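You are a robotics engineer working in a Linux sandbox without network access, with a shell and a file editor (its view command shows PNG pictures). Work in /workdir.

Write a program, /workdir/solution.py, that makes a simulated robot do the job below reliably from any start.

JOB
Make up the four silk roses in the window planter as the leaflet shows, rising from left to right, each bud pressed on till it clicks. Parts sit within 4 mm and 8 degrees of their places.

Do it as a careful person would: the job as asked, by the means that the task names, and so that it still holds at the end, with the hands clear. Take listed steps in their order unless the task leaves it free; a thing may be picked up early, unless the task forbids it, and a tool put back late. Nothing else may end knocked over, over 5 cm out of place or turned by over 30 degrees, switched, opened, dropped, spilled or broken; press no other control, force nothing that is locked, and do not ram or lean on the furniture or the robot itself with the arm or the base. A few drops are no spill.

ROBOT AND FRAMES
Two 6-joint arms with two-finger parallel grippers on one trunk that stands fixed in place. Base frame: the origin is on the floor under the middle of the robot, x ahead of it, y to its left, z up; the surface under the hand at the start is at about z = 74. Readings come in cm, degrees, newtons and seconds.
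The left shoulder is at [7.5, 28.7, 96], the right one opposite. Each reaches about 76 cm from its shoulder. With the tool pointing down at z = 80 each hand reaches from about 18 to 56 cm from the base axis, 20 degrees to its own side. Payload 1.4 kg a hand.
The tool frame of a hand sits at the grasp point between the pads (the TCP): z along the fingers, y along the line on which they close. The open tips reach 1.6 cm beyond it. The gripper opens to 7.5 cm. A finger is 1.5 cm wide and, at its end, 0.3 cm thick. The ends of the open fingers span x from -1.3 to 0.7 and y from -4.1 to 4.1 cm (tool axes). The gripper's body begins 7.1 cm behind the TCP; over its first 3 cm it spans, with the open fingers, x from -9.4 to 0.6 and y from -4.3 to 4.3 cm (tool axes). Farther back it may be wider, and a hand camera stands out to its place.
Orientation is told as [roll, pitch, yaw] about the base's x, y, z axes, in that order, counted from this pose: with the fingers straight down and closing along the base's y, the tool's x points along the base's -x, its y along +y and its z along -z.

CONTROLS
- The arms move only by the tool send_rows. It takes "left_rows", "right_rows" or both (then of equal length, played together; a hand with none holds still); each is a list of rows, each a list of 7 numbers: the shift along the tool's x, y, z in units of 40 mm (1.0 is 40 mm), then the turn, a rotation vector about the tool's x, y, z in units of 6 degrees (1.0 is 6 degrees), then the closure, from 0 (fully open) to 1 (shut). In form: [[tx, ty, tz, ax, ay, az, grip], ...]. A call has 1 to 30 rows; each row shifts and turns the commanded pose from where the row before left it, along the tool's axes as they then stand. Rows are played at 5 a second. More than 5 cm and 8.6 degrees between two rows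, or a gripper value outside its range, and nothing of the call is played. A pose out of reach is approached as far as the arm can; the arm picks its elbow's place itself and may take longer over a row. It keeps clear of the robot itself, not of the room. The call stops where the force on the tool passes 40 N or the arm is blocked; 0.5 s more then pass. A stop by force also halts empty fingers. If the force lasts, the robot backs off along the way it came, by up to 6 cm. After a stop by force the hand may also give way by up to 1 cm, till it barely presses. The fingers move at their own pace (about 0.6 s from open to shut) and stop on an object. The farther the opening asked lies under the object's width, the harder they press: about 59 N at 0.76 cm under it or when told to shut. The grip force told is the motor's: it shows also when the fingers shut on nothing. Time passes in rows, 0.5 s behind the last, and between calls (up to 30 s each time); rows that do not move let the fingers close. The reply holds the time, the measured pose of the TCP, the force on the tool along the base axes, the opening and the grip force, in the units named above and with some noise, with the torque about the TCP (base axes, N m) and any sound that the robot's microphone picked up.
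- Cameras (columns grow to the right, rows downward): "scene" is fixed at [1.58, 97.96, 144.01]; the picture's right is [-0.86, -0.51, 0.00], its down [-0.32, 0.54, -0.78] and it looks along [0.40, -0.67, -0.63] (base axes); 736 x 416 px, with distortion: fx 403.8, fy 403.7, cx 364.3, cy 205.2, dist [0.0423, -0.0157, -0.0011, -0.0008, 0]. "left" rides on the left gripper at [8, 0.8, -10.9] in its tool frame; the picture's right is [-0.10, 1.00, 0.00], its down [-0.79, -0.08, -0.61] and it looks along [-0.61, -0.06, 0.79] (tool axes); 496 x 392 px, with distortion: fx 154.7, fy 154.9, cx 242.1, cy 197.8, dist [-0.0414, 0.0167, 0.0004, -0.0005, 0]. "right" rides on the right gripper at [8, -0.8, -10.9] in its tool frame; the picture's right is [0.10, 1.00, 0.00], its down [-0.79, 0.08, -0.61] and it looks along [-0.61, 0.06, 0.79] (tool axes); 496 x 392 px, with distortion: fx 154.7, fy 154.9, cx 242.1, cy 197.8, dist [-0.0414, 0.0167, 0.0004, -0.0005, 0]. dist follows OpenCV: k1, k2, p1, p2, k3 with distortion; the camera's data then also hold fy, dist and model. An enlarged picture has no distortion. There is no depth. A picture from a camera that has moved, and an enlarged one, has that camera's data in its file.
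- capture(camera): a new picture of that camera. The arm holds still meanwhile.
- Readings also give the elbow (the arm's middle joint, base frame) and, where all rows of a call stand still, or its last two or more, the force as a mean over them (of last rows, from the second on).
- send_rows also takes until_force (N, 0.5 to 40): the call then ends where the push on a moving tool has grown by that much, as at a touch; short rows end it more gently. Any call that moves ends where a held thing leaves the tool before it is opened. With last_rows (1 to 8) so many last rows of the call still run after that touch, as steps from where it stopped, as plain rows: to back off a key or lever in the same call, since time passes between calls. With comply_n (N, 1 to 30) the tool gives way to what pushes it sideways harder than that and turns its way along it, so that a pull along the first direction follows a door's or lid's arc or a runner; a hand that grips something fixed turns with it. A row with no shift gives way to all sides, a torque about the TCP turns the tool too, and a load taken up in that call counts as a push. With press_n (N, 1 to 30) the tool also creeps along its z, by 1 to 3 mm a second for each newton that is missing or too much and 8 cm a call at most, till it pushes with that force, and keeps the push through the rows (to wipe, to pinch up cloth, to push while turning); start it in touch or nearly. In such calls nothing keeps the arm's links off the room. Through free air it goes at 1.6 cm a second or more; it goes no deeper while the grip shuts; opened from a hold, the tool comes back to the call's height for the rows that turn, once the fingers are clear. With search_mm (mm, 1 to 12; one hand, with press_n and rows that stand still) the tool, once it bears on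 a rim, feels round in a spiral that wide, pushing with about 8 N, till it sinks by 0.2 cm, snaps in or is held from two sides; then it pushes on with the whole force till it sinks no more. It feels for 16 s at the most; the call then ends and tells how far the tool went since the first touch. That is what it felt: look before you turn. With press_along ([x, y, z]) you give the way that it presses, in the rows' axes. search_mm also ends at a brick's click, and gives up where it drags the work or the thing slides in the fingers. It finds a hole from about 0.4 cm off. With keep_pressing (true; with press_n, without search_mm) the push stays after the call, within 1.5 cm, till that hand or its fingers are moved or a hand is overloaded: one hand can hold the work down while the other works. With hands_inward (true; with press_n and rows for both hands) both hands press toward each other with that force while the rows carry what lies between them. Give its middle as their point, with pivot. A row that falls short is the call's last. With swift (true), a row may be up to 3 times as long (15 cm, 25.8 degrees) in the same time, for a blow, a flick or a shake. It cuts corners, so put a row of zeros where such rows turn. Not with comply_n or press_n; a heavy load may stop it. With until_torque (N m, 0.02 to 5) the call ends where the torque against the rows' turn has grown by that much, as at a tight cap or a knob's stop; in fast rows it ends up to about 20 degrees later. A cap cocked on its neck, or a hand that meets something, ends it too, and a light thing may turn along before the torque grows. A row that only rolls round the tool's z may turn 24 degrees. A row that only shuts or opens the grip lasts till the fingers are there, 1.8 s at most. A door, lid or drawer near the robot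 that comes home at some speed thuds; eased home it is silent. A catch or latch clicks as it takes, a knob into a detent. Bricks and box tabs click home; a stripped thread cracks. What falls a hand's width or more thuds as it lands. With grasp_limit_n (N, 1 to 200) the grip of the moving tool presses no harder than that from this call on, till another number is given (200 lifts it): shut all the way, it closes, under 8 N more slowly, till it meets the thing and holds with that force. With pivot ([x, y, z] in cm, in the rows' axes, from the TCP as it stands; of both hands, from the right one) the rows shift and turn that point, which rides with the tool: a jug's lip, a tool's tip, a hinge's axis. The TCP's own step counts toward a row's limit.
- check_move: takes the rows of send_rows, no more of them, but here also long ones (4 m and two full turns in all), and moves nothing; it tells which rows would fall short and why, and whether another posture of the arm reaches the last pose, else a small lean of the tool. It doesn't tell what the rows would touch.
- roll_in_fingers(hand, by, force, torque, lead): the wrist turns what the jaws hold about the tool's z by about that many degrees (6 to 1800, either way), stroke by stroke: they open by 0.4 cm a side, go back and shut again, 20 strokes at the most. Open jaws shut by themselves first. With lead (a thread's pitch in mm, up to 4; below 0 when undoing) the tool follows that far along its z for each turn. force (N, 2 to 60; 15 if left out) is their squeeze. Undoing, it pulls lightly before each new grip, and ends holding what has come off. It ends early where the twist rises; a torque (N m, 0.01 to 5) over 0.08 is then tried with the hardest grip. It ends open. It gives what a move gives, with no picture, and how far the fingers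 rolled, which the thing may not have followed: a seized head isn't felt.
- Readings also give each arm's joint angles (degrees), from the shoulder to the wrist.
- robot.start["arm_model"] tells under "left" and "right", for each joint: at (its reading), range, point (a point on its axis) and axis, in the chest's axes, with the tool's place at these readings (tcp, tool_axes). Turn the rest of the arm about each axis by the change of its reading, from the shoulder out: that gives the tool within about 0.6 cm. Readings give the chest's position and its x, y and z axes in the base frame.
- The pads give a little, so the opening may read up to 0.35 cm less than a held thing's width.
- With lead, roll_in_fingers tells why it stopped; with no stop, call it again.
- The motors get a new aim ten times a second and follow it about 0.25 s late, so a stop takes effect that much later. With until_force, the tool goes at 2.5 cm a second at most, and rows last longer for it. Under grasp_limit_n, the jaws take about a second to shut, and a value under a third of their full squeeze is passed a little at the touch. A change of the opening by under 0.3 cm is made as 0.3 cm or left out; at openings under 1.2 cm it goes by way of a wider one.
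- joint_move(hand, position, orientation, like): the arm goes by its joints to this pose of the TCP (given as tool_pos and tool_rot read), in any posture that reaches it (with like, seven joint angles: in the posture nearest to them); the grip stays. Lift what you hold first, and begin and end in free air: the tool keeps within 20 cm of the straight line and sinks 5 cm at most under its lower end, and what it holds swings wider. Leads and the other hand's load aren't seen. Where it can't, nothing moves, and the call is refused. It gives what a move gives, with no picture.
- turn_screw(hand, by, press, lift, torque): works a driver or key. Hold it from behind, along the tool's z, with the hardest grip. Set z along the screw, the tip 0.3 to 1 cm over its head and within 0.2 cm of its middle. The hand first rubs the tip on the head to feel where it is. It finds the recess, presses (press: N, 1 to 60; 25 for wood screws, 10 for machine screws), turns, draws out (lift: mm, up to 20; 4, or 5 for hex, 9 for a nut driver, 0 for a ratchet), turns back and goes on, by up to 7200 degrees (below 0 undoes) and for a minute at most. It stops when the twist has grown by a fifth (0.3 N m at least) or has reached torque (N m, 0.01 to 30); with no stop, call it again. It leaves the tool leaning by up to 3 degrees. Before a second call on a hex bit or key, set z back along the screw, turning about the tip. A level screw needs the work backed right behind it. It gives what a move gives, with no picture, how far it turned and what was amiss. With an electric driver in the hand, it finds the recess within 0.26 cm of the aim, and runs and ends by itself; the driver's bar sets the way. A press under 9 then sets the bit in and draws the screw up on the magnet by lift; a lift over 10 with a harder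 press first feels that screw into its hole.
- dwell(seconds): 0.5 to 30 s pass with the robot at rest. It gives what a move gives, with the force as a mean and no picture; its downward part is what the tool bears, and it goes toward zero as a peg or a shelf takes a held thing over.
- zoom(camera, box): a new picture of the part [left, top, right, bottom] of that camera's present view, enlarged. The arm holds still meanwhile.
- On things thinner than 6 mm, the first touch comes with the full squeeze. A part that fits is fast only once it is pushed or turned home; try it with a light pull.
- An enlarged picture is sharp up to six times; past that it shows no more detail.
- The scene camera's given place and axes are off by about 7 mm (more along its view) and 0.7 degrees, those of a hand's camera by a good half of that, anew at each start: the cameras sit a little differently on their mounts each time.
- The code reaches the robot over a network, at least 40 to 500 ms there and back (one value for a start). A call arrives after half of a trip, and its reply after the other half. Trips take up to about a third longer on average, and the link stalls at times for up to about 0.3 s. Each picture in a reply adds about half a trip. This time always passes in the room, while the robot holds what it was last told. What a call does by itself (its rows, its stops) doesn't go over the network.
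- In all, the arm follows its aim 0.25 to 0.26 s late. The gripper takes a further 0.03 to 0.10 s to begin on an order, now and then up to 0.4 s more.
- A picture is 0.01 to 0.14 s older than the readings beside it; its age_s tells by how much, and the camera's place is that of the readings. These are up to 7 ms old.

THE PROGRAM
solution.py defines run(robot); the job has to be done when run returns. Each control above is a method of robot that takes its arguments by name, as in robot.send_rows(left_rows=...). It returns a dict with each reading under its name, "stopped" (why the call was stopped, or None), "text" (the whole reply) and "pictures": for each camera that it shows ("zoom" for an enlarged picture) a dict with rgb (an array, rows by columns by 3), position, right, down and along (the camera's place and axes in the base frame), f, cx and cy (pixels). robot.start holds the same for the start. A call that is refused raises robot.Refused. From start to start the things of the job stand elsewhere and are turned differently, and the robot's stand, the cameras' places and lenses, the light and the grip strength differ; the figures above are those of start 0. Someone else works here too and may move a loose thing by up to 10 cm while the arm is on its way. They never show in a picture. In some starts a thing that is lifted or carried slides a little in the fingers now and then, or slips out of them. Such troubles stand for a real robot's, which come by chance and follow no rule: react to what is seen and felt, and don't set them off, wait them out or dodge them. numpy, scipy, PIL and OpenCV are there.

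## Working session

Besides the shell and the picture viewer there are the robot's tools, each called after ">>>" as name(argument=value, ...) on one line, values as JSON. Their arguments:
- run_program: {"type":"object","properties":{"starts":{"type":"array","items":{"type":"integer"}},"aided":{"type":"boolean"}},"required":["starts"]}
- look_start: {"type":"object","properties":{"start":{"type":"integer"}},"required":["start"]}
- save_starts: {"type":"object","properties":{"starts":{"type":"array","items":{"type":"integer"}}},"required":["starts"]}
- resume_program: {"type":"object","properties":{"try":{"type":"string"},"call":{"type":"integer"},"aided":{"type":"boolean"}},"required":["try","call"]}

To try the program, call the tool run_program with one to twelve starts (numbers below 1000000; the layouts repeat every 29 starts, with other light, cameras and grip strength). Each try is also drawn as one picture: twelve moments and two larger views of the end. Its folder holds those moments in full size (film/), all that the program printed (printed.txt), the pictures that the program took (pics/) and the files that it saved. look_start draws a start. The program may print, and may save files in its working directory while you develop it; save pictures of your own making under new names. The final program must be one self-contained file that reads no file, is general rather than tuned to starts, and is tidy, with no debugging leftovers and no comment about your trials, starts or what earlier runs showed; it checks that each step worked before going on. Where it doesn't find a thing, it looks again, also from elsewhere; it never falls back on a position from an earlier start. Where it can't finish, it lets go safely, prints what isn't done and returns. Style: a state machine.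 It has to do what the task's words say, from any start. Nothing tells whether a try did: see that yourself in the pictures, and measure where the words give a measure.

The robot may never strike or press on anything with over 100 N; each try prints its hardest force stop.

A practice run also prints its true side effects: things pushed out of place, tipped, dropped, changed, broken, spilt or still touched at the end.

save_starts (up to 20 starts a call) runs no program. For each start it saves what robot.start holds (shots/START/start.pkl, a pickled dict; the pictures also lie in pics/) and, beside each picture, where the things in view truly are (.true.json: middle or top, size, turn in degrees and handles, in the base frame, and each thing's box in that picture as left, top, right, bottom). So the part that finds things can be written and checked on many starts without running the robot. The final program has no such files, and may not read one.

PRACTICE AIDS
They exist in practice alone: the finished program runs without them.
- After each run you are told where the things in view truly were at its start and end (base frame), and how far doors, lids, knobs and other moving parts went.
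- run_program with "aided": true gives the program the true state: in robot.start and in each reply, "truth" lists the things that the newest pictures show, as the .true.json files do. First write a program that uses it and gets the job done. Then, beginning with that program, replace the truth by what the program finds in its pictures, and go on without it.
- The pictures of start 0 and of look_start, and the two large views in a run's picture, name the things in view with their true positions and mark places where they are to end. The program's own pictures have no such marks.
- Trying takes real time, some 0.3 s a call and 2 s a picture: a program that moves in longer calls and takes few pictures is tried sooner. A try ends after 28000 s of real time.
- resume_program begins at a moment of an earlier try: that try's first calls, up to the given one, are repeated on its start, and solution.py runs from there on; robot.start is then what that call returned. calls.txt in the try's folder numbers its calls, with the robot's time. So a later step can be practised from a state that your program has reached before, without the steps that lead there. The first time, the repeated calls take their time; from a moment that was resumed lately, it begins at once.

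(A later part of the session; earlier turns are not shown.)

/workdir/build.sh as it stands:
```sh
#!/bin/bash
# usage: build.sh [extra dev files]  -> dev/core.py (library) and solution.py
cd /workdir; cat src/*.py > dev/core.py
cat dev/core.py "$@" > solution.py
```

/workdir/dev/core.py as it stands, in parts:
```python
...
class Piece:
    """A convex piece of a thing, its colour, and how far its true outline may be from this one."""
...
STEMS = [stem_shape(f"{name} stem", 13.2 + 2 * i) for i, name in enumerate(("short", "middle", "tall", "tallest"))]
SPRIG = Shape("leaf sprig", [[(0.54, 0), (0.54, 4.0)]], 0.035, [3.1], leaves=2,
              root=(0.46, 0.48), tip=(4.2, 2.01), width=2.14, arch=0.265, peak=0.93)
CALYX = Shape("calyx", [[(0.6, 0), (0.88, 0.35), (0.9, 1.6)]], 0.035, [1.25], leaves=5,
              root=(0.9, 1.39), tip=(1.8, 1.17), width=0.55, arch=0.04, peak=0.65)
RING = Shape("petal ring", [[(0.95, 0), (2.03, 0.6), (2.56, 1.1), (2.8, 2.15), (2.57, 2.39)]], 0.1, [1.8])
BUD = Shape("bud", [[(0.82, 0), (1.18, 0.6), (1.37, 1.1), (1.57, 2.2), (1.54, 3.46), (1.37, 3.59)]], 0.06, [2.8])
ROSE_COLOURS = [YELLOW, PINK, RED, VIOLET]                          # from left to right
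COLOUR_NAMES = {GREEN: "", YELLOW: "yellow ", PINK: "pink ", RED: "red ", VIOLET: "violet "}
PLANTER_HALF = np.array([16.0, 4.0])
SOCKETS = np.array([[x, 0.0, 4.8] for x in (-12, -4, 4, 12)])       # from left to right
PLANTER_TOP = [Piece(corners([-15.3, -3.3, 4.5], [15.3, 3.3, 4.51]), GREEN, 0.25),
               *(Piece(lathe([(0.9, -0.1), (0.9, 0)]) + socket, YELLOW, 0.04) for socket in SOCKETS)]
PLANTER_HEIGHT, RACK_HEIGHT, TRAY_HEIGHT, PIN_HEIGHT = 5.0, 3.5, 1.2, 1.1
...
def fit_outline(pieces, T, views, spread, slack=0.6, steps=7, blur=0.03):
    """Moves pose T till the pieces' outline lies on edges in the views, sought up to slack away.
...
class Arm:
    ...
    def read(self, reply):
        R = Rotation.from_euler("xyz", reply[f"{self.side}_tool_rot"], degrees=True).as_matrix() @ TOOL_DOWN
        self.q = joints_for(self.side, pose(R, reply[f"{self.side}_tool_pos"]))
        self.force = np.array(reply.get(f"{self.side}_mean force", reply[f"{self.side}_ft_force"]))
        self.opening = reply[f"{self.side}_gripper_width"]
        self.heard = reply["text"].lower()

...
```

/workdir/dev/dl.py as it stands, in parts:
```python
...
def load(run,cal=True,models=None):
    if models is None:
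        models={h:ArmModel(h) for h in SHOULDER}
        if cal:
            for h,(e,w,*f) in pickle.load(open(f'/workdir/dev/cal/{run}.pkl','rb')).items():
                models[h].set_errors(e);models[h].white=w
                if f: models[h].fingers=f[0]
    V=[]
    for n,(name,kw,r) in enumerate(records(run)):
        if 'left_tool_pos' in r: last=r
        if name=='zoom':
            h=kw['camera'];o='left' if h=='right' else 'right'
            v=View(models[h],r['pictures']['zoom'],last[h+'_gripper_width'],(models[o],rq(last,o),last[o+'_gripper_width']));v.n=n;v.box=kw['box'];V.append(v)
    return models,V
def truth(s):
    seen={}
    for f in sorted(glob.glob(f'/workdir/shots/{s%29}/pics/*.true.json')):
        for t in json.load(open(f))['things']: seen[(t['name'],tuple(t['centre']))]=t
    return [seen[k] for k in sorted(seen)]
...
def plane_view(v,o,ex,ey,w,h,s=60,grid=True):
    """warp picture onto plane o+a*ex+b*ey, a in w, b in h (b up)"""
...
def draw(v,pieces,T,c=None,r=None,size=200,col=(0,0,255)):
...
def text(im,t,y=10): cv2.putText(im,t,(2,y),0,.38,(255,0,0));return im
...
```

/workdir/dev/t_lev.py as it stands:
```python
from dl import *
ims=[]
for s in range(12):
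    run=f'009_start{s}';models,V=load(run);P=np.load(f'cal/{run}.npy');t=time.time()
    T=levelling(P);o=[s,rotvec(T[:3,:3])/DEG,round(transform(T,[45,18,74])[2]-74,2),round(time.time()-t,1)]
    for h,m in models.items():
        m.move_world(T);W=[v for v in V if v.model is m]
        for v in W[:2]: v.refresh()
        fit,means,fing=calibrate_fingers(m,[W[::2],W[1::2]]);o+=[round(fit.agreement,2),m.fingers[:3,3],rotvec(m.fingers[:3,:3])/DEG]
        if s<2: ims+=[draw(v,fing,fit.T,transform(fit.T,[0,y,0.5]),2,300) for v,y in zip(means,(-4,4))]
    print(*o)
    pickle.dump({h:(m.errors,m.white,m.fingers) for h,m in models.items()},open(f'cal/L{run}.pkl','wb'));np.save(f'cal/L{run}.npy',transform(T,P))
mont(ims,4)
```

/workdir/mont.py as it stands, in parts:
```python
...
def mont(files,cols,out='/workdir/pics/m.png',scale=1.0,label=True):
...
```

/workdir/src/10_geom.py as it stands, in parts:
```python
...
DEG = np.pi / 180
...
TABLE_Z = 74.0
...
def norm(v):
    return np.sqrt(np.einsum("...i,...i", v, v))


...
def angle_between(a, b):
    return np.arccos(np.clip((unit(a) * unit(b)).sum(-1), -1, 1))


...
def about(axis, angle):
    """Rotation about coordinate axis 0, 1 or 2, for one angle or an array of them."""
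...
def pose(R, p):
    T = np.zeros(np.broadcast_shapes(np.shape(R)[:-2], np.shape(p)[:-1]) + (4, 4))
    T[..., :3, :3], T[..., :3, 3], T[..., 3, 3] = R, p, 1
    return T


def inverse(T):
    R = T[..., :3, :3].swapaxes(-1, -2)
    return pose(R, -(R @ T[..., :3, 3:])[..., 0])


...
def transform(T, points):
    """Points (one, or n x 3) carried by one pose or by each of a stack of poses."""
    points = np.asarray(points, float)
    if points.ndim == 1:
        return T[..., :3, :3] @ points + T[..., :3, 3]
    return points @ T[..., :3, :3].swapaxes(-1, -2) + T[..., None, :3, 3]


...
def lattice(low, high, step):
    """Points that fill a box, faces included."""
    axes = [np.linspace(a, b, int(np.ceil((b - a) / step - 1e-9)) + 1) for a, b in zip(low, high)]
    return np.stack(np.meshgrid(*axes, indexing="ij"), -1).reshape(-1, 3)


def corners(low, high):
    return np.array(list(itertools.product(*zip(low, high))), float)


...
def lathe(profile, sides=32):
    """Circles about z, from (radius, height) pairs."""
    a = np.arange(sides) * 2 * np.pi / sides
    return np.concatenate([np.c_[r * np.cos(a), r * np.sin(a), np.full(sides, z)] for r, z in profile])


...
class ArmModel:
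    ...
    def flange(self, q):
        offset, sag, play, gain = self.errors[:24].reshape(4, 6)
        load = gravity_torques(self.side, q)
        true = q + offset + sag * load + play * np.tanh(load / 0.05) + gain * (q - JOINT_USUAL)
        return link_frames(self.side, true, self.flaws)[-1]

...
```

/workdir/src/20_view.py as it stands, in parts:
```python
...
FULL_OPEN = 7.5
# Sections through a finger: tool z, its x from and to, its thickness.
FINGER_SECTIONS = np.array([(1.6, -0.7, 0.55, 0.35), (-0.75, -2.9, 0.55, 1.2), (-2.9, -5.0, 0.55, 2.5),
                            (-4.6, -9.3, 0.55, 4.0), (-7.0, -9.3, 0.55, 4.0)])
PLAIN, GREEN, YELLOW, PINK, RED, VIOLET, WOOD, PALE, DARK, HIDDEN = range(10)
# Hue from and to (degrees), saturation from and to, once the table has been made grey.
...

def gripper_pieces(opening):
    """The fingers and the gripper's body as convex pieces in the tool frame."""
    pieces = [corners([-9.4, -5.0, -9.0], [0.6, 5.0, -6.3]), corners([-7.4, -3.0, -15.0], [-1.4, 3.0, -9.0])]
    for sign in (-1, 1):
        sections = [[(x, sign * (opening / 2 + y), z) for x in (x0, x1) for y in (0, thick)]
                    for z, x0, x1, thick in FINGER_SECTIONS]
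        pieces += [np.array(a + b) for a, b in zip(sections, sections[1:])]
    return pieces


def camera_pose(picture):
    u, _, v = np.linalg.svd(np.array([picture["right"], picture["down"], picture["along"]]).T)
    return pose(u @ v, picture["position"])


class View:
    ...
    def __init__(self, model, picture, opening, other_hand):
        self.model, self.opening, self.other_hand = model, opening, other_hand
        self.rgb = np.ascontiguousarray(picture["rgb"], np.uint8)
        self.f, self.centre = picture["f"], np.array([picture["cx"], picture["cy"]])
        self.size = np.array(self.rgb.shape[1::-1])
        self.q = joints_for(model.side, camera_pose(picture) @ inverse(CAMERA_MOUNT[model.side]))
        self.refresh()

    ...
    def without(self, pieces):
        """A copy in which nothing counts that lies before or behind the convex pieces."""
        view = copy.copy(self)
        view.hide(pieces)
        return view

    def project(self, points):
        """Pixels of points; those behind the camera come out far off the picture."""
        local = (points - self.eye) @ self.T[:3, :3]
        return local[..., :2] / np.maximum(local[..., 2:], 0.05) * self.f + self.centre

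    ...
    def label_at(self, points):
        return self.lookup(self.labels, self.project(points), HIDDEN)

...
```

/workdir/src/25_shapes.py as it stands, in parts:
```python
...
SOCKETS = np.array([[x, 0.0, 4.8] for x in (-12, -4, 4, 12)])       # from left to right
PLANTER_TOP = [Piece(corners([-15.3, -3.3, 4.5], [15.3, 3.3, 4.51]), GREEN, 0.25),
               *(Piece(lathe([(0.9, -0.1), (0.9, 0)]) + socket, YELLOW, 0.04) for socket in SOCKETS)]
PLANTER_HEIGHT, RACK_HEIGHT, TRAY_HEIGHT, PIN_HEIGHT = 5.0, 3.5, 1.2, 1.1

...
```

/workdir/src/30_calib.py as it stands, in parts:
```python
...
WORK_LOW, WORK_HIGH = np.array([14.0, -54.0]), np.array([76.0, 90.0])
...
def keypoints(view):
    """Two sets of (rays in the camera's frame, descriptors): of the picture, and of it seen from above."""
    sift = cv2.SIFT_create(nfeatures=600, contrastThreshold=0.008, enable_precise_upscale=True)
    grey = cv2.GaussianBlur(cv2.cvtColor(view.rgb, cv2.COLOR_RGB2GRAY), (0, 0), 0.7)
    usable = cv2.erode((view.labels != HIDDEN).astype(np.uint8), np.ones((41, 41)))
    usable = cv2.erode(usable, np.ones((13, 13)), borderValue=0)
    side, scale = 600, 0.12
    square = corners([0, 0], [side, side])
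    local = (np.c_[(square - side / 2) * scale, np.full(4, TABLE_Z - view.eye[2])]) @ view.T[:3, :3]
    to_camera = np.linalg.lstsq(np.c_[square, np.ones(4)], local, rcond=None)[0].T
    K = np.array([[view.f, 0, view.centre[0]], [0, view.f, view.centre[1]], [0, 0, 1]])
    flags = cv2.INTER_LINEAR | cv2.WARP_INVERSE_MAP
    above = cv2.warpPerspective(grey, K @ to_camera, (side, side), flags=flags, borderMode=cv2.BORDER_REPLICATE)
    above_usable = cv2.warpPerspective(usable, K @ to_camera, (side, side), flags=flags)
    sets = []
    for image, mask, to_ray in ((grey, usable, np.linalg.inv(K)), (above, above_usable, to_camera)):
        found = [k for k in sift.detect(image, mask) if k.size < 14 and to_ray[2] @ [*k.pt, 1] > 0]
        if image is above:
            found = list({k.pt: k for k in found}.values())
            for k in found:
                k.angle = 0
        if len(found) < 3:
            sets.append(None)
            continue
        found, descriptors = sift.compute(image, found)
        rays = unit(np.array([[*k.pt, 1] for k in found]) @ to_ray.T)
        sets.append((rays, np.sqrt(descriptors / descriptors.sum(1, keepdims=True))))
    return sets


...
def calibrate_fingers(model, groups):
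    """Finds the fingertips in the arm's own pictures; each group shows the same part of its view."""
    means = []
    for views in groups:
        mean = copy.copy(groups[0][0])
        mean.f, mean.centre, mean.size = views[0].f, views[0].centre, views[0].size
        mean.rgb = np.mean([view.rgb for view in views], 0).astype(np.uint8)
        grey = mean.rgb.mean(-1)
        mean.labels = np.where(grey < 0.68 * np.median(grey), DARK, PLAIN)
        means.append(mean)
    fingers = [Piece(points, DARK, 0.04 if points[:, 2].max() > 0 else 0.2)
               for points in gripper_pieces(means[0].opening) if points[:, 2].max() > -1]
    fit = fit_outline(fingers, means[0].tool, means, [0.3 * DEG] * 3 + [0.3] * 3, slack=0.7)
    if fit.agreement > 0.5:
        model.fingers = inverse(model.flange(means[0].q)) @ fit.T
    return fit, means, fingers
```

```bash
cd /workdir && python - <<'E'
p='/workdir/src/20_view.py';s=open(p).read()
a=s.index("# Sections through");b=s.index("PLAIN, GREEN")
s=s[:a]+'''# Sections through a finger: tool z, its x from and to, its thickness. First all that it fills,
# then its tip as the hand's camera sees it.
FINGER_SECTIONS = [(1.6, -0.55, 0.58, 0.33), (-0.8, -2.7, 0.58, 1.1), (-2.9, -5.0, 0.58, 2.5),
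                   (-4.6, -9.3, 0.58, 4.0), (-7.0, -9.3, 0.58, 4.0)]
TIP_SECTIONS = [(1.6, -0.47, 0.55, 0.27), (-0.85, -2.48, 0.55, 0.76), (-2.9, -5.0, 0.55, 1.54)]
'''+s[b:]
a=s.index("def gripper_pieces");b=s.index("def camera_pose")
s=s[:a]+'''def finger_pieces(opening, sections):
    pieces = []
    for sign in (-1, 1):
        cuts = [[(x, sign * (opening / 2 + y), z) for x in (x0, x1) for y in (0, thick)]
                for z, x0, x1, thick in sections]
        pieces += [np.array(a + b) for a, b in zip(cuts, cuts[1:])]
    return pieces


def gripper_pieces(opening):
    """The fingers and the gripper's body as convex pieces in the tool frame."""
    return [corners([-9.4, -5.0, -9.0], [0.6, 5.0, -6.3]), corners([-7.4, -3.0, -15.0], [-1.4, 3.0, -9.0]),
            *finger_pieces(opening, FINGER_SECTIONS)]


'''+s[b:]
open(p,'w').write(s)
p='/workdir/src/30_calib.py';s=open(p).read()
a=s.index("    fingers = [Piece(");
s=s[:a]+'''    fingers = [Piece(points, DARK, 0.03) for points in finger_pieces(means[0].opening, TIP_SECTIONS)]
    fit = fit_outline(fingers, means[0].tool, means, [0.3 * DEG] * 3 + [0.4] * 3, slack=0.7, blur=0)
    if fit.agreement > 0.6:
        model.fingers = inverse(model.flange(means[0].q)) @ fit.T


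'''
open(p,'w').write(s)
E
cat > src/50_world.py <<'E'
# ---------------------------------------------------------------------------------------------
# The map of the table
# ---------------------------------------------------------------------------------------------

class Block:
    """A box, from low to high in the frame T."""

    def __init__(self, T, low, high):
        self.T, self.low, self.high = T, np.array(low, float), np.array(high, float)
        self.corners = transform(T, corners(low, high))

    def distance(self, points):
        beyond = abs(transform(inverse(self.T), points) - (self.low + self.high) / 2) - (self.high - self.low) / 2
        return norm(np.maximum(beyond, 0)) + np.minimum(beyond.max(-1), 0)

    def crossed(self, starts, ends):
        """Whether the lines from starts to ends pass through it."""
        starts, ends = transform(inverse(self.T), starts), transform(inverse(self.T), ends)
        a, b = ((side - starts) / (ends - starts + 1e-9) for side in (self.low, self.high))
        return np.maximum(np.minimum(a, b).max(-1), 0) < np.minimum(np.maximum(a, b).min(-1), 1)


@dataclass(eq=False)
class Part:
    shape: Shape
    colour: int
    T: np.ndarray = None                 # None while it is lost or in a hand
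    rose: int = None                     # which rose it is part of, once it sits there

    def __str__(self):
        return COLOUR_NAMES[self.colour] + self.shape.name

    @property
    def middle(self):
        return transform(self.T, self.shape.middle)

    def pieces(self):
        return self.shape.pieces(self.colour)


STANDING = [1e-4, 1e-4, 0.3, 0.6, 0.6, 0.3]                        # spreads for fit_outline
ANYHOW = [0.4, 0.4, 0.4, 0.6, 0.6, 0.6]
ROBOT_BLOCKS = [Block(np.eye(4), [-20, -42, 0], [15, 42, 87]), Block(np.eye(4), [-12, -8, 0], [8, 8, 200])]


def colour_share(labels, colour):
    """For labels (views by places), how far the views agree that each place has the colour."""
    yes = (labels == colour).sum(0)
    no = ((labels == PLAIN) | (labels == WOOD) & (colour != WOOD)).sum(0)
    return yes / (yes + 1.5 * no + 0.8) * (yes > 1)


def plan_view(views, z, cell):
    """A grid over the table at height z, and each view's labels on it."""
    x, y = np.meshgrid(*(np.arange(a, b, cell) for a, b in zip(WORK_LOW, WORK_HIGH)), indexing="ij")
    grid = np.stack([x, y, np.full(x.shape, z)], -1)
    labels = []
    for view in views:
        to_camera = view.T[:3, :3].T @ np.c_[cell * Y, cell * X, grid[0, 0] - view.eye]
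        warped = cv2.warpPerspective(view.labels, view.K @ to_camera, x.shape[::-1], borderValue=HIDDEN,
                                     flags=cv2.INTER_NEAREST | cv2.WARP_INVERSE_MAP)
        labels.append(np.where((view.depth(grid) > 2) & (norm(grid - view.eye) < 75), warped, HIDDEN))
    return grid, np.array(labels)


def patches(mask, grid):
    """The places of each connected patch, largest first."""
    numbers, count = ndimage.label(mask, np.ones((3, 3)))
    return sorted((grid[numbers == k + 1] for k in range(count)), key=len, reverse=True)


def footprint(places):
    """The pose on the table and the half sizes of a rectangle round the places; its long side runs rightward."""
    middle, sides, degrees = cv2.minAreaRect(places[:, :2].astype(np.float32))
    heading = (degrees + 90 * (sides[1] > sides[0])) % 180 - 180
    return pose(about(2, heading * DEG), [*middle, TABLE_Z]), np.sort(sides)[::-1] / 2


def best_views(views, point, count):
    """Views that show the point large, from directions that differ."""
    views = [view for view in views if view.label_at(point) != HIDDEN]
    merit = np.array([view.f ** 0.5 / norm(point - view.eye) for view in views])
    chosen = []
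    while len(chosen) < min(count, len(views)):
        chosen.append(views[merit.argmax()])
        merit[merit.argmax()] = -1
        merit *= [min(0.3 + angle_between(view.eye - point, chosen[-1].eye - point), 1) for view in views]
    return chosen


class World:
    """Where things are."""

    def __init__(self):
        self.parts = [Part(shape, GREEN) for shape in STEMS + [SPRIG] * 4 + [CALYX] * 4]
        self.parts += [Part(shape, colour) for shape in (RING, BUD) for colour in ROSE_COLOURS]
        self.planter = self.rack = self.leaflet = None
        self.trays, self.pin_rows = [], []

    def placed(self, but=()):
        return [part for part in self.parts if part.T is not None and part not in but]

    def set_planter(self, T):
        for part in self.placed():
            if part.rose is not None:
                part.T = T @ inverse(self.planter.T) @ part.T
        self.planter = Block(T, [*-PLANTER_HALF, 0], [*PLANTER_HALF, PLANTER_HEIGHT])

    def clean(self, view, points, colours, but=()):
        """The view without what hides the points, or has one of the colours and lies behind them."""
        middle = points.mean(0)
        sight, size = middle - view.eye, norm(points - middle).max()
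        cover = [block.corners for block in (self.planter, self.rack) if block.crossed(view.eye, points).any()]
        if {GREEN, YELLOW} & set(colours):
            cover.append(self.planter.corners[1::2])
        for part in self.placed(but):
            line = part.middle - view.eye
            overlap = angle_between(line, sight) < part.shape.extent / norm(line) + (size + 1) / norm(sight)
            if overlap and (part.colour in colours or norm(line) < norm(sight)):
                cover += [transform(part.T, piece.points) for piece in part.pieces()]
        return view.without(cover)

    def find_leaflet(self, spots):
        """The leaflet leans back by 30 degrees; most spots that the pictures share lie on its print."""
        spots = spots[(spots[:, 2] > TABLE_Z + 2) & (spots[:, 0] > 45)] - TABLE_Z * Z
        best = 0
        for R in about(2, np.arange(-45, 45, 0.5) * DEG) @ about(1, 30 * DEG):
            local = spots @ R
            depth = np.median(local[:, 0])
            flat = abs(local[:, 0] - depth) < 0.5
            if flat.sum() > max(best, 40):
                best, (right, left) = flat.sum(), np.percentile(local[flat, 1], [0.5, 99.5])
                half = max(left - right, 82 - (left - right)) / 2
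                foot = R @ [depth, (left + right) / 2, depth * np.tan(30 * DEG)] + TABLE_Z * Z
                self.leaflet = Block(pose(R, foot), [-0.2, -half, -1], [8, half, 35])

    def find_wood(self, views):
        grid, labels = plan_view(views, TABLE_Z + RACK_HEIGHT - 0.3, 0.3)
        for patch in patches(ndimage.binary_opening(colour_share(labels, WOOD) > 0.62, iterations=2), grid)[:1]:
            T, half = footprint(patch)
            self.rack = Block(T, [*-half, 0], [*half, RACK_HEIGHT])
            grid, labels = plan_view(views, TABLE_Z + TRAY_HEIGHT, 0.3)
            wood = (colour_share(labels, WOOD) > 0.6) & (self.rack.distance(grid) > 1.0)
            boards = [footprint(patch) for patch in patches(ndimage.binary_opening(wood, iterations=4), grid)
                      if len(patch) > 350]
            self.trays = [Block(T, [*-half - 0.15, 0], [*half + 0.15, TRAY_HEIGHT]) for T, half in boards]

    def find_planter(self, views):
        grid, labels = plan_view(views, TABLE_Z + 4.6, 0.4)
        top = colour_share(np.where(labels == YELLOW, GREEN, labels), GREEN) > 0.55
        for patch in patches(ndimage.binary_opening(ndimage.binary_fill_holes(top), iterations=4), grid)[:1]:
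            T, half = footprint(patch)
            near = {view for socket in transform(T, SOCKETS[::3]) for view in best_views(views, socket, 4)}
            near = [view for view in views if view in near]
            T = fit_outline(PLANTER_TOP[:1], T, near, STANDING, slack=1.5, steps=4).T
            fit = fit_outline(PLANTER_TOP[1:], T, near, STANDING, slack=0.9)
            if half[0] > 12 and fit.agreement > 0.4:
                self.set_planter(fit.T)
                return fit
        return None

    def forget_missing(self, views):
        """Forgets the places of loose parts that the views show to be bare."""
        for part in self.placed():
            if part.rose is None and part.shape not in STEMS:
                points = transform(part.T, part.shape.marrow[:30])
                labels = np.array([self.clean(view, points, [part.colour], [part]).label_at(points)
                                   for view in best_views(views, part.middle, 4) if norm(view.eye - part.middle) < 50])
                if np.isin(labels, (PLAIN, WOOD)).sum() > 20 + 2.5 * (labels == part.colour).sum():
                    part.T = None

    def find_parts(self, views, held=()):
        """Looks in the views for all parts whose places aren't known."""
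        for colour in (GREEN, *ROSE_COLOURS):
            lost = [part for part in self.parts if part.T is None and part.colour == colour and part not in held]
            for spot in self.unexplained(views, colour) if lost else ():
                while lost and self.recognise(views, spot, lost):
                    lost = [part for part in lost if part.T is None]

    def unexplained(self, views, colour):
        """Places where the views agree on the colour, though nothing known lies there."""
        known = [transform(part.T, piece.points) for part in self.placed() for piece in part.pieces()]
        views = [view.without([self.planter.corners, self.rack.corners, *known]) for view in views]
        share = 0
        for height in (0.5, 1.1, 2.0, 3.0, 5.7, 7.0):
            grid, labels = plan_view(views, TABLE_Z + height, 0.35)
            share = np.maximum(share, colour_share(labels, colour) * (self.leaflet.distance(grid) > 0.8))
        share = ndimage.gaussian_filter(share, 0.7)
        peaks = (share > 0.42) & (share == ndimage.maximum_filter(share, 13))
        spots = []
        for spot in grid[peaks][np.argsort(-share[peaks])]:
            if all(norm(spot - other) > 2.5 for other in spots):
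                spots.append(spot)
        return spots[:24]

    def recognise(self, views, spot, lost):
        """Tries the lost parts (all of one colour) in every attitude near the spot, and places the best."""
        colour, cell = lost[0].colour, 0.3
        shapes = list(dict.fromkeys(part.shape for part in lost))
        column = lattice([*spot[:2] - 2.4, TABLE_Z + 0.3], [*spot[:2] + 2.4, TABLE_Z + 11.1], 0.4)
        views = best_views(views, np.r_[spot[:2], TABLE_Z + 3], 10)
        rough = [self.clean(view, np.array([[*spot[:2], TABLE_Z + 0.5]]), [colour]) for view in views]
        share = colour_share(np.array([view.label_at(column) for view in rough]), colour)
        solid = column[(share > 0.55) & (share > 0.75 * share.max())]
        if len(solid) < 8:
            return False
        nearness = [np.where(view.labels == HIDDEN, np.nan, cv2.distanceTransform(
            (view.labels != colour).astype(np.uint8), cv2.DIST_L2, 3) * view.depth(solid.mean(0)) / view.f)
            for view in rough]
        raise NotImplementedError


E
python - <<'E'
p='/workdir/src/20_view.py';s=open(p).read()
s=s.replace('''        self.size = np.array(self.rgb.shape[1::-1])
''','''        self.K = np.array([[self.f, 0, self.centre[0]], [0, self.f, self.centre[1]], [0, 0, 1]])
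        self.size = np.array(self.rgb.shape[1::-1])
''')
open(p,'w').write(s)
p='/workdir/src/30_calib.py';s=open(p).read()
s=s.replace("    K = np.array([[view.f, 0, view.centre[0]], [0, view.f, view.centre[1]], [0, 0, 1]])\n","")
s=s.replace(" K @ to_camera"," view.K @ to_camera").replace("inv(K)","inv(view.K)")
open(p,'w').write(s)
E
./build.sh; cd dev; sed -i 's/fit,means,fing=calibrate_fingers(m,\[W\[::2\],W\[1::2\]\]);o+=.*/calibrate_fingers(m,[W[::2],W[1::2]]);o+=[m.fingers[:3,3]]/; /if s<2: ims/d; /^mont/d' t_lev.py; python t_lev.py; sed -i "s#cal/{run}.pkl','rb'#cal/{\"L\" if cal==2 else \"\"}{run}.pkl','rb'#" dl.py
cat > t_map.py <<'E'
from dl import *
ims=[];lf=[]
for s in range(12):
    run=f'009_start{s}';models,V=load(run,2);P=np.load(f'cal/L{run}.npy');t=time.time()
    W=World();W.find_leaflet(P);W.find_wood(V);f=W.find_planter(V)
    tp=[t for t in truth(s) if 'planter' in t['name']][0]
    print(s,round(time.time()-t,1),W.leaflet.high[1].round(1),W.rack.high[:2],[b.high[:2].round(1).tolist() for b in W.trays],f and (f.T[:3,3]-tp['centre']+2.5*Z,round(f.agreement,2)))
    grid,lab=plan_view(V,75.2,.25)
    im=np.full(grid.shape[:2]+(3,),255.)
    for c,bgr in ((WOOD,(80,140,200)),(GREEN,(0,130,0)),(YELLOW,(0,210,240)),(PINK,(200,120,255)),(RED,(0,0,200)),(VIOLET,(200,0,120))):
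        im-=colour_share(lab,c)[...,None]**2*(255-np.array(bgr))
    im=np.clip(im,0,255).astype(np.uint8);px=lambda p:np.rint((p[...,:2]-WORK_LOW)[...,::-1]/.25).astype(np.int32)
    for b in [W.leaflet,W.rack,W.planter,*W.trays]:
        if b: cv2.polylines(im,[cv2.convexHull(px(b.corners))],True,(255,0,0))
    for c in (GREEN,*ROSE_COLOURS):
        for p in W.unexplained(V,c): cv2.circle(im,tuple(px(p).tolist()),7,(0,0,0))
    ims.append(text(im[::-1,::-1].copy(),str(s)))
    c=transform(W.leaflet.T,[0,5,8]);v=max(V,key=lambda v:(v.label_at(transform(W.leaflet.T,lattice([0,-20,3],[0,20,13],1)))!=HIDDEN).mean()-norm(v.eye-c)/300)
    lf.append(plane_view(v,W.leaflet.T[:3,3],-W.leaflet.T[:3,1],W.leaflet.T[:3,2],(-23,23),(-1,14),10,False))
mont(ims,3,scale=.85);mont(lf,3,out='../pics/m2.png')
E
python t_map.py
```

```text
0 [ 0.17 -0.52  0.  ] 0.15 0.2 [-0.1   0.03 -0.06] [0.   0.07 0.11]
1 [ 0.17 -1.03  0.  ] 0.0 0.1 [-0.08  0.01 -0.09] [0.04 0.05 0.2 ]
2 [ 0.09 -1.46  0.  ] 0.6 0.2 [-0.08  0.07 -0.  ] [0.02 0.06 0.21]
3 [-0.26 -1.46  0.  ] -0.1 0.1 [-0.2   0.09 -0.13] [-0.05  0.09  0.21]
4 [ 0.   -0.86  0.  ] -0.3 0.2 [-0.07  0.   -0.13] [0.02 0.   0.06]
5 [ 0.09 -0.43  0.  ] -0.1 0.2 [-0.07 -0.04 -0.01] [0.04 0.01 0.24]
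6 [ 0.   -0.77  0.  ] 0.6 0.3 [-0.09 -0.   -0.01] [-0.03  0.03  0.28]
7 [ 0.09 -0.95  0.  ] 0.3 0.2 [-0.09  0.04 -0.08] [-0.03  0.07  0.22]
8 [ 0.09 -0.95  0.  ] -0.15 0.1 [-0.09  0.07 -0.17] [0.05 0.07 0.1 ]
9 [ 0.34 -1.2   0.  ] 0.0 0.1 [-0.12  0.01 -0.16] [-0.02  0.03  0.17]
10 [ 0.17 -1.29  0.  ] 0.3 0.1 [-0.06 -0.03 -0.18] [ 0.07 -0.    0.18]
11 [-0.26 -0.77  0.  ] 0.75 0.1 [-0.1   0.04 -0.09] [0.06 0.01 0.22]
0 0.3 21.2 [8.9  3.51] [[13.0, 2.6], [12.3, 2.6], [9.4, 3.0], [7.9, 4.5], [5.7, 2.8]] NoneTraceback (most recent call last):
  File "/workdir/dev/t_map.py", line 16, in <module>
    for p in W.unexplained(V,c): cv2.circle(im,tuple(px(p).tolist()),7,(0,0,0))
             ~~~~~~~~~~~~~^^^^^
  File "/workdir/dev/core.py", line 874, in unexplained
    views = [view.without([self.planter.corners, self.rack.corners, *known]) for view in views]
                           ^^^^^^^^^^^^^^^^^^^^
AttributeError: 'NoneType' object has no attribute 'corners'
```

View /workdir/pics/m.png

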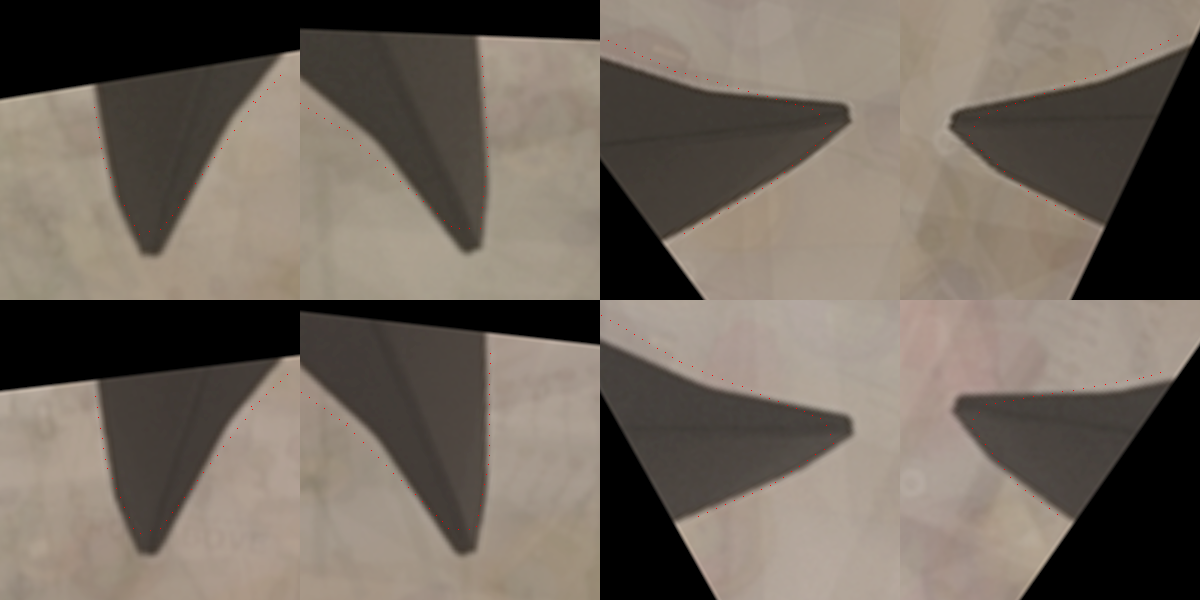

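View /workdir/pics/m2.png

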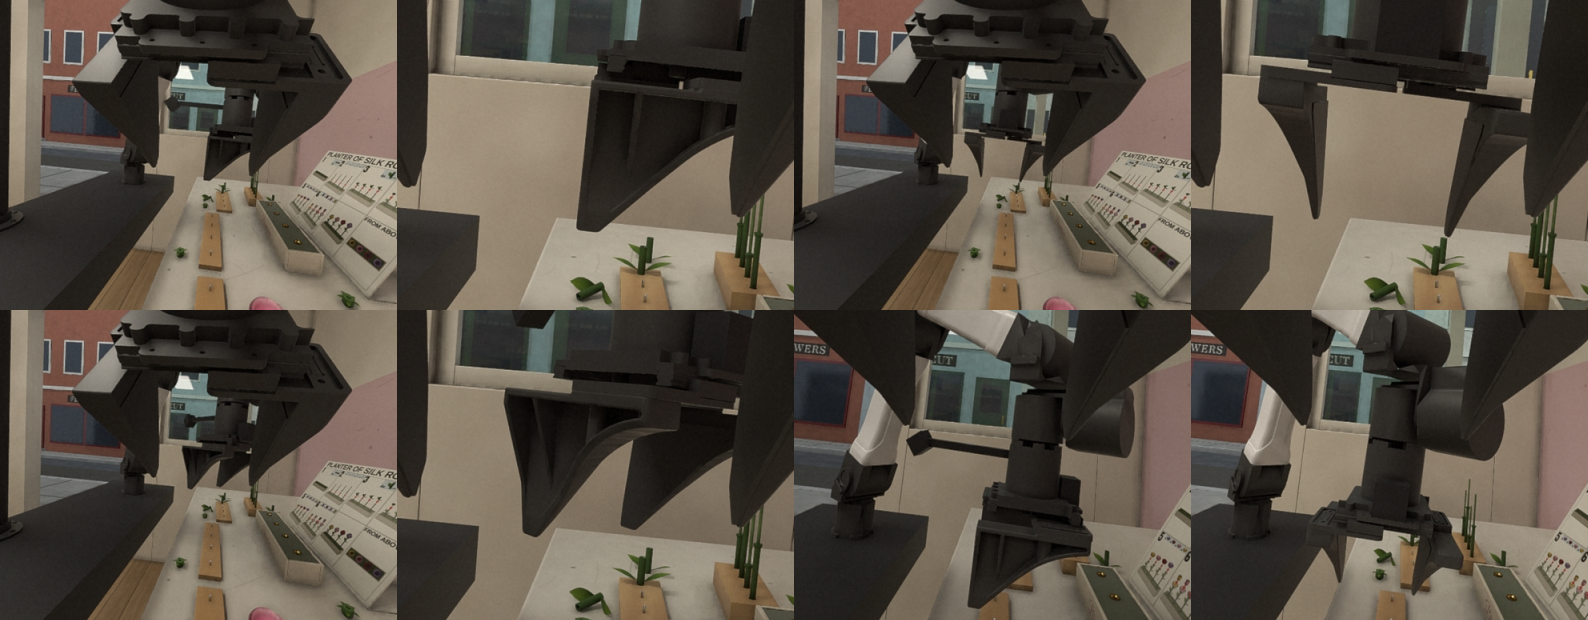

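```bash
cd /workdir/dev; sed -i 's/for p in W.unexplained(V,c):/for p in (W.unexplained(V,c) if f else []):/' t_map.py; python t_map.py
```

```text
0 0.3 21.2 [8.9  3.51] [[13.0, 2.6], [12.3, 2.6], [9.4, 3.0], [7.9, 4.5], [5.7, 2.8]] None
1 0.2 28.4 [8.98 4.12] [[13.3, 2.6], [10.8, 3.1], [12.4, 2.6], [8.9, 4.5], [5.8, 2.8], [4.8, 4.5]] None
2 0.3 21.6 [9.55 3.39] [[13.2, 2.7], [7.6, 3.1], [7.0, 2.5]] None
3 0.3 21.3 [8.97 3.59] [[13.2, 2.6], [10.9, 3.1], [11.7, 2.7]] None
4 0.2 21.7 [9.04 3.43] [[10.8, 3.0], [13.2, 2.6], [12.3, 2.6], [8.7, 4.6], [6.4, 3.7], [5.4, 2.9]] None
5 0.2 21.7 [8.92 3.06] [[13.2, 2.6], [10.8, 2.9], [12.5, 2.6], [9.3, 2.8], [5.2, 2.9]] None
6 0.3 21.6 [9.06 3.75] [[13.3, 2.6], [11.0, 3.1], [12.4, 2.7], [7.2, 2.8], [4.6, 4.0]] None
7 0.3 21.1 [9.02 3.51] [[13.2, 2.5], [10.9, 3.1], [12.3, 2.6], [6.3, 2.8]] None
8 0.3 22.5 [9.31 3.29] [[12.4, 2.6], [10.9, 3.0], [12.5, 2.7], [5.5, 4.4]] None
9 0.2 21.6 [8.85 3.45] [[13.0, 2.5], [12.4, 2.6], [6.7, 2.8], [6.5, 4.5], [3.8, 2.8]] None
10 0.3 21.1 [15.78  4.24] [[13.2, 2.7], [9.2, 4.1], [11.0, 3.2], [7.4, 2.7], [4.2, 4.2], [4.4, 2.7], [6.4, 2.1]] None
11 0.4 21.1 [9.15 3.45] [[13.2, 2.6], [11.1, 3.1], [12.3, 2.7]] None
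```

View /workdir/pics/m.png

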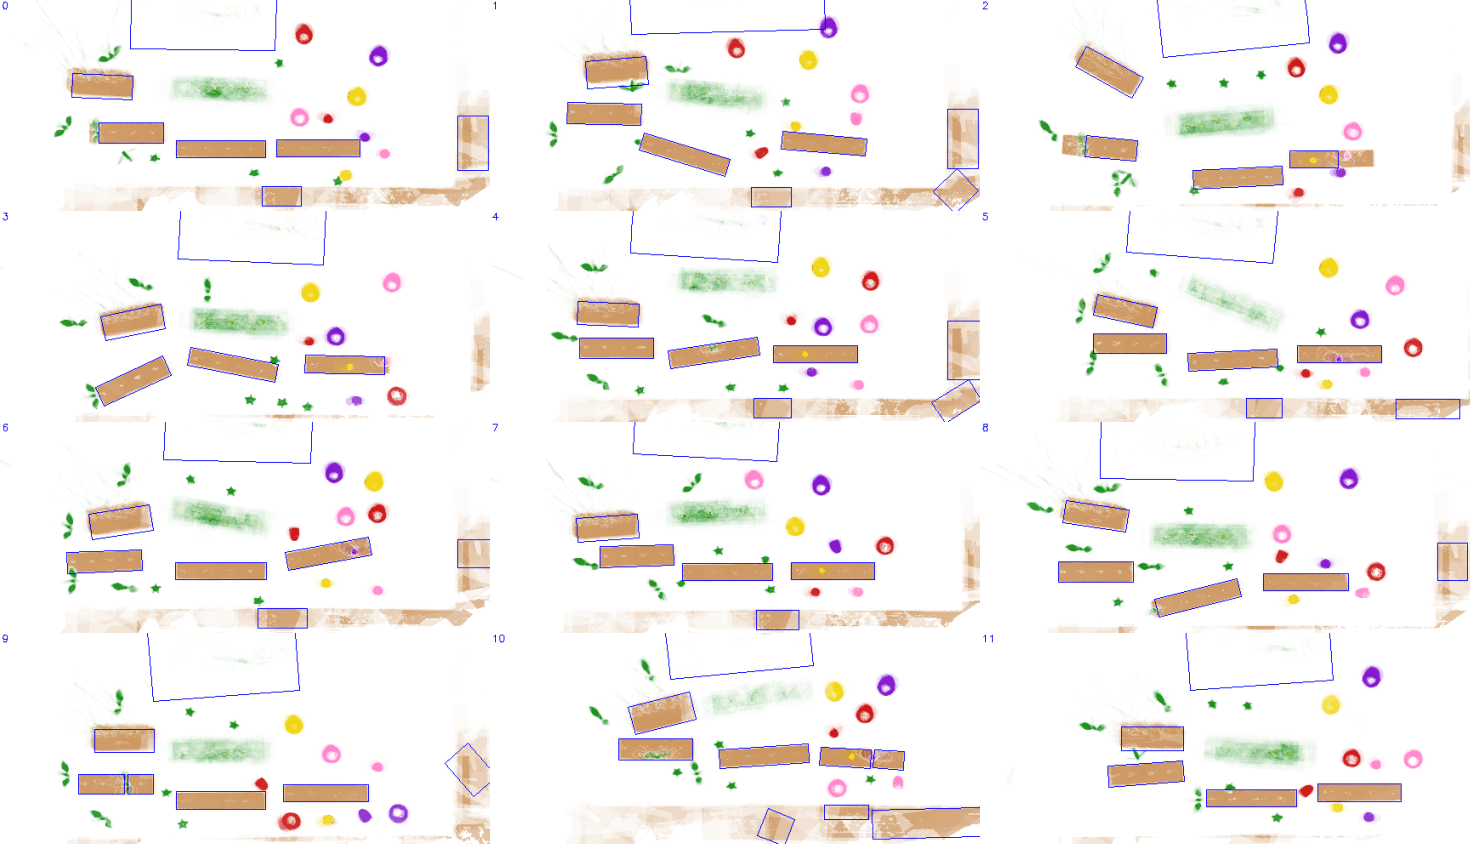

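```bash
cd /workdir && python - <<'E'
p='/workdir/src/50_world.py';s=open(p).read()
a=s.index("def patches");b=s.index("def best_views")
s=s[:a]+'''def match_board(share, grid, half):
    """How well a rectangle of these half sizes stands out at best in the plan view, and its pose on the table."""
    cell = norm(grid[1, 0] - grid[0, 0])
    steps = np.arange(-int((half[0] + 2) / cell), int((half[0] + 2) / cell) + 1) * cell
    offsets = np.stack(np.meshgrid(steps, steps, indexing="ij"), -1)
    best = -1, None
    for R in about(2, np.arange(-140, -39, 2) * DEG):
        beyond = (abs(offsets @ R[:2, :2]) - half).max(-1)
        inside, border = np.clip(0.5 - beyond / cell, 0, 1), (beyond > 0) & (beyond < 1.2)
        kernel = (inside / inside.sum() - 0.6 * border / border.sum()).astype(np.float32)
        scores = cv2.filter2D(share.astype(np.float32) ** 2, -1, kernel, borderType=cv2.BORDER_REPLICATE)
        if scores.max() > best[0]:
            best = scores.max(), pose(R, [*grid.reshape(-1, 3)[scores.argmax(), :2], TABLE_Z])
    return best


'''+s[b:]
a=s.index("    def find_wood");b=s.index("    def forget_missing")
s=s[:a]+'''    def find_wood(self, views):
        """Finds the stems' rack and the trays of pins."""
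        grid, labels = plan_view(views, TABLE_Z + RACK_HEIGHT, 0.3)
        score, T = match_board(colour_share(labels, WOOD) * (grid[..., 0] > 32), grid, RACK_HALF)
        if score > 0.2:
            self.rack = Block(T, [*-RACK_HALF, 0], [*RACK_HALF, RACK_HEIGHT])
        self.scores=[score]
        grid, labels = plan_view(views, TABLE_Z + TRAY_HEIGHT, 0.3)
        share, self.trays = colour_share(labels, WOOD), []
        for half in TRAY_HALVES if self.rack else ():
            for block in (self.rack, *self.trays):
                share[block.distance(grid) < 0.4] = 0
            score, T = match_board(share, grid, half)
            self.scores+=[score]
            if score > 0.3:
                self.trays.append(Block(T, [*-half - 0.1, 0], [*half + 0.1, TRAY_HEIGHT]))

    def find_planter(self, views):
        grid, labels = plan_view(views, TABLE_Z + SOCKETS[0, 2], 0.4)
        top = colour_share(np.where(labels == YELLOW, GREEN, labels), GREEN)
        score, T = match_board(top, grid, PLANTER_HALF - 0.7)
        near = {view for socket in transform(T, SOCKETS[::3]) for view in best_views(views, socket, 4)}
        near = [view for view in views if view in near]
        fit = fit_outline(SOCKET_RIMS, T, near, STANDING, slack=0.9)
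        self.dbg=score,T,near,fit
        if score > 0.2 and fit.agreement > 0.4:
            self.set_planter(fit.T)
            return fit
        return None

'''+s[b:]
s=s.replace('''                half = max(left - right, 82 - (left - right)) / 2
''','''                half = max(left - right, 82 - (left - right)) / 2
''')
open(p,'w').write(s)
p='/workdir/src/25_shapes.py';s=open(p).read()
a=s.index("PLANTER_TOP =");b=s.index("PLANTER_HEIGHT,")
s=s[:a]+'''SOCKET_RIMS = [Piece(lathe([(0.9, -0.1), (0.9, 0)]) + socket, YELLOW, 0.04) for socket in SOCKETS]
RACK_HALF = np.array([9.0, 3.0])
TRAY_HALVES = np.array([(13.2, 2.6), (12.3, 2.6), (10.9, 3.05)])
'''+s[b:]
open(p,'w').write(s)
E
./build.sh; cd dev; cat > t_pl.py <<'E'
from dl import *
ims=[]
for s in range(12):
    run=f'009_start{s}';models,V=load(run,2);P=np.load(f'cal/L{run}.npy');t=time.time()
    W=World();W.find_wood(V);f=W.find_planter(V);sc,T,near,fit=W.dbg
    tp=[t for t in truth(s) if 'planter' in t['name']][0]
    print(s,round(time.time()-t,1),np.array(W.scores),round(sc,2),fit.T[:3,3]-tp['centre']+2.5*Z,round(fit.agreement,2))
    if s in(0,3,8):
      for v in near[:3]:
        k=min(range(4),key=lambda k:norm(v.eye-transform(T,SOCKETS[k]))+100*(v.label_at(transform(T,SOCKETS[k]))==HIDDEN))
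        ims.append(draw(v,SOCKET_RIMS[k:k+1],fit.T,r=1.8));u=copy.copy(v);u.rgb=np.array([[200]*3,[0,130,0],[240,210,0],[255,120,200],[200,0,0],[120,0,200],[200,140,80],[230,255,180],[0]*3,[0]*3],np.uint8)[v.labels];ims.append(draw(u,SOCKET_RIMS[k:k+1],fit.T,r=1.8))
mont(ims,6)
E
python t_pl.py
```

```text
0 1.4 [0.58 0.78 0.79 0.71] 0.25 [-0.01 -0.11  0.27] 0.69
1 1.5 [0.57 0.77 0.79 0.78] 0.24 [-0.36 -0.16  0.21] 0.66
2 1.4 [0.61 0.77 0.66 0.67] 0.32 [-0.26  0.08  0.17] 0.75
3 1.4 [0.6  0.75 0.69 0.75] 0.31 [-0.36  0.06  0.13] 0.64
4 1.5 [0.61 0.75 0.76 0.79] 0.21 [-0.34 -0.03  0.31] 0.72
5 1.4 [0.61 0.78 0.71 0.78] 0.19 [-0.15  0.04  0.06] 0.7
6 1.4 [0.58 0.78 0.73 0.76] 0.27 [0.04 0.02 0.14] 0.68
7 1.5 [0.6  0.78 0.76 0.79] 0.26 [-0.41  0.05  0.11] 0.73
8 1.5 [0.61 0.75 0.75 0.77] 0.31 [-0.33  0.03  0.13] 0.87
9 1.8 [0.63 0.77 0.77 0.7 ] 0.24 [-0.48 -0.09  0.13] 0.78
10 1.6 [0.59 0.81 0.69 0.72] 0.13 [-0.27 -0.13  0.26] 0.64
11 1.6 [0.62 0.76 0.76 0.78] 0.31 [0.14 0.06 0.2 ] 0.77
```

View /workdir/pics/m.png

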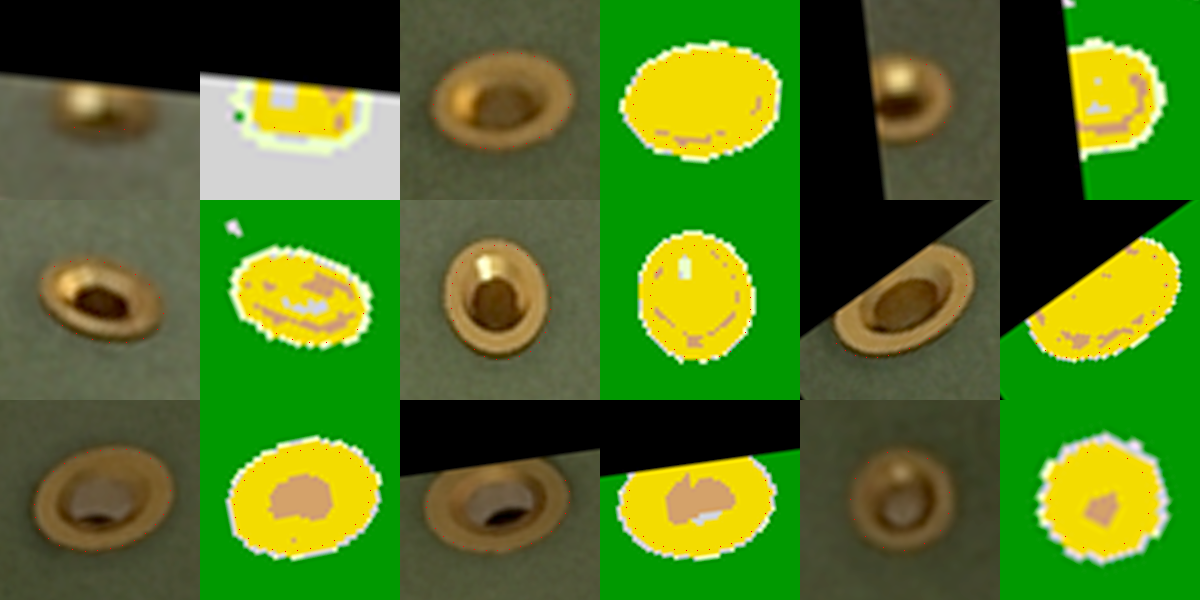

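```bash
cd /workdir/dev; cat > t_col.py <<'E'
from dl import *
for s in (0,3,5,8,10):
    run=f'009_start{s}';models,V=load(run,2)
    W=World();W.find_planter(V);T=W.dbg[3].T
    tp=[t for t in truth(s) if 'planter' in t['name']][0];off=(T[:3,3]-tp['centre'])*[1,1,0]
    G={'top':transform(T,np.array([[x,y,4.7] for x in range(-14,15,2) for y in (-2,2)])),'calyx':np.array([t['centre'] for t in truth(s) if 'calyx' in t['name']])+off,'sprig':np.array([np.array(t['centre'])+k*Z for t in truth(s) if 'sprig' in t['name'] and t['tilt']==0 for k in (0,1)])+off}
    o=[]
    for k,P in G.items():
        C=[]
        for v in V:
            ok=(v.label_at(P)!=HIDDEN)&(norm(P-v.eye)<50)&(~W.planter.crossed(v.eye,P) if W.planter and k!='top' else True)
            if ok.any():
                im=cv2.cvtColor(cv2.GaussianBlur(v.rgb.astype(np.float32),(0,0),.8)/v.model.white.astype(np.float32),cv2.COLOR_RGB2HSV);c,r=np.rint(v.project(P[ok])).astype(int).T;C.append(im[r,c]*[1,100,1])
        o.append(k+str(np.percentile(np.concatenate(C),[10,50,90],axis=0).T.round().astype(int).tolist()).replace(' ',''))
    print(s,*o)
E
python t_col.py
```

```text
0 top[[81,86,92],[17,24,34],[48,61,71]] calyx[[88,94,98],[39,46,55],[47,63,89]] sprig[[83,91,98],[29,44,52],[47,55,61]]
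3 top[[84,88,94],[18,26,33],[65,76,85]] calyx[[89,93,99],[36,49,65],[25,45,86]] sprig[[93,97,101],[38,44,48],[47,55,66]]
5 top[[84,89,96],[16,24,32],[58,73,83]] calyx[[91,95,99],[39,44,52],[54,81,100]] sprig[[93,97,106],[32,39,45],[46,55,66]]
8 top[[83,87,95],[18,27,35],[51,60,70]] calyx[[89,95,100],[37,45,62],[20,61,78]] sprig[[91,95,98],[40,46,52],[35,44,56]]
10 top[[83,88,93],[15,22,32],[53,69,91]] calyx[[92,96,99],[39,43,51],[49,82,107]] sprig[[96,98,101],[37,43,47],[50,61,67]]
```

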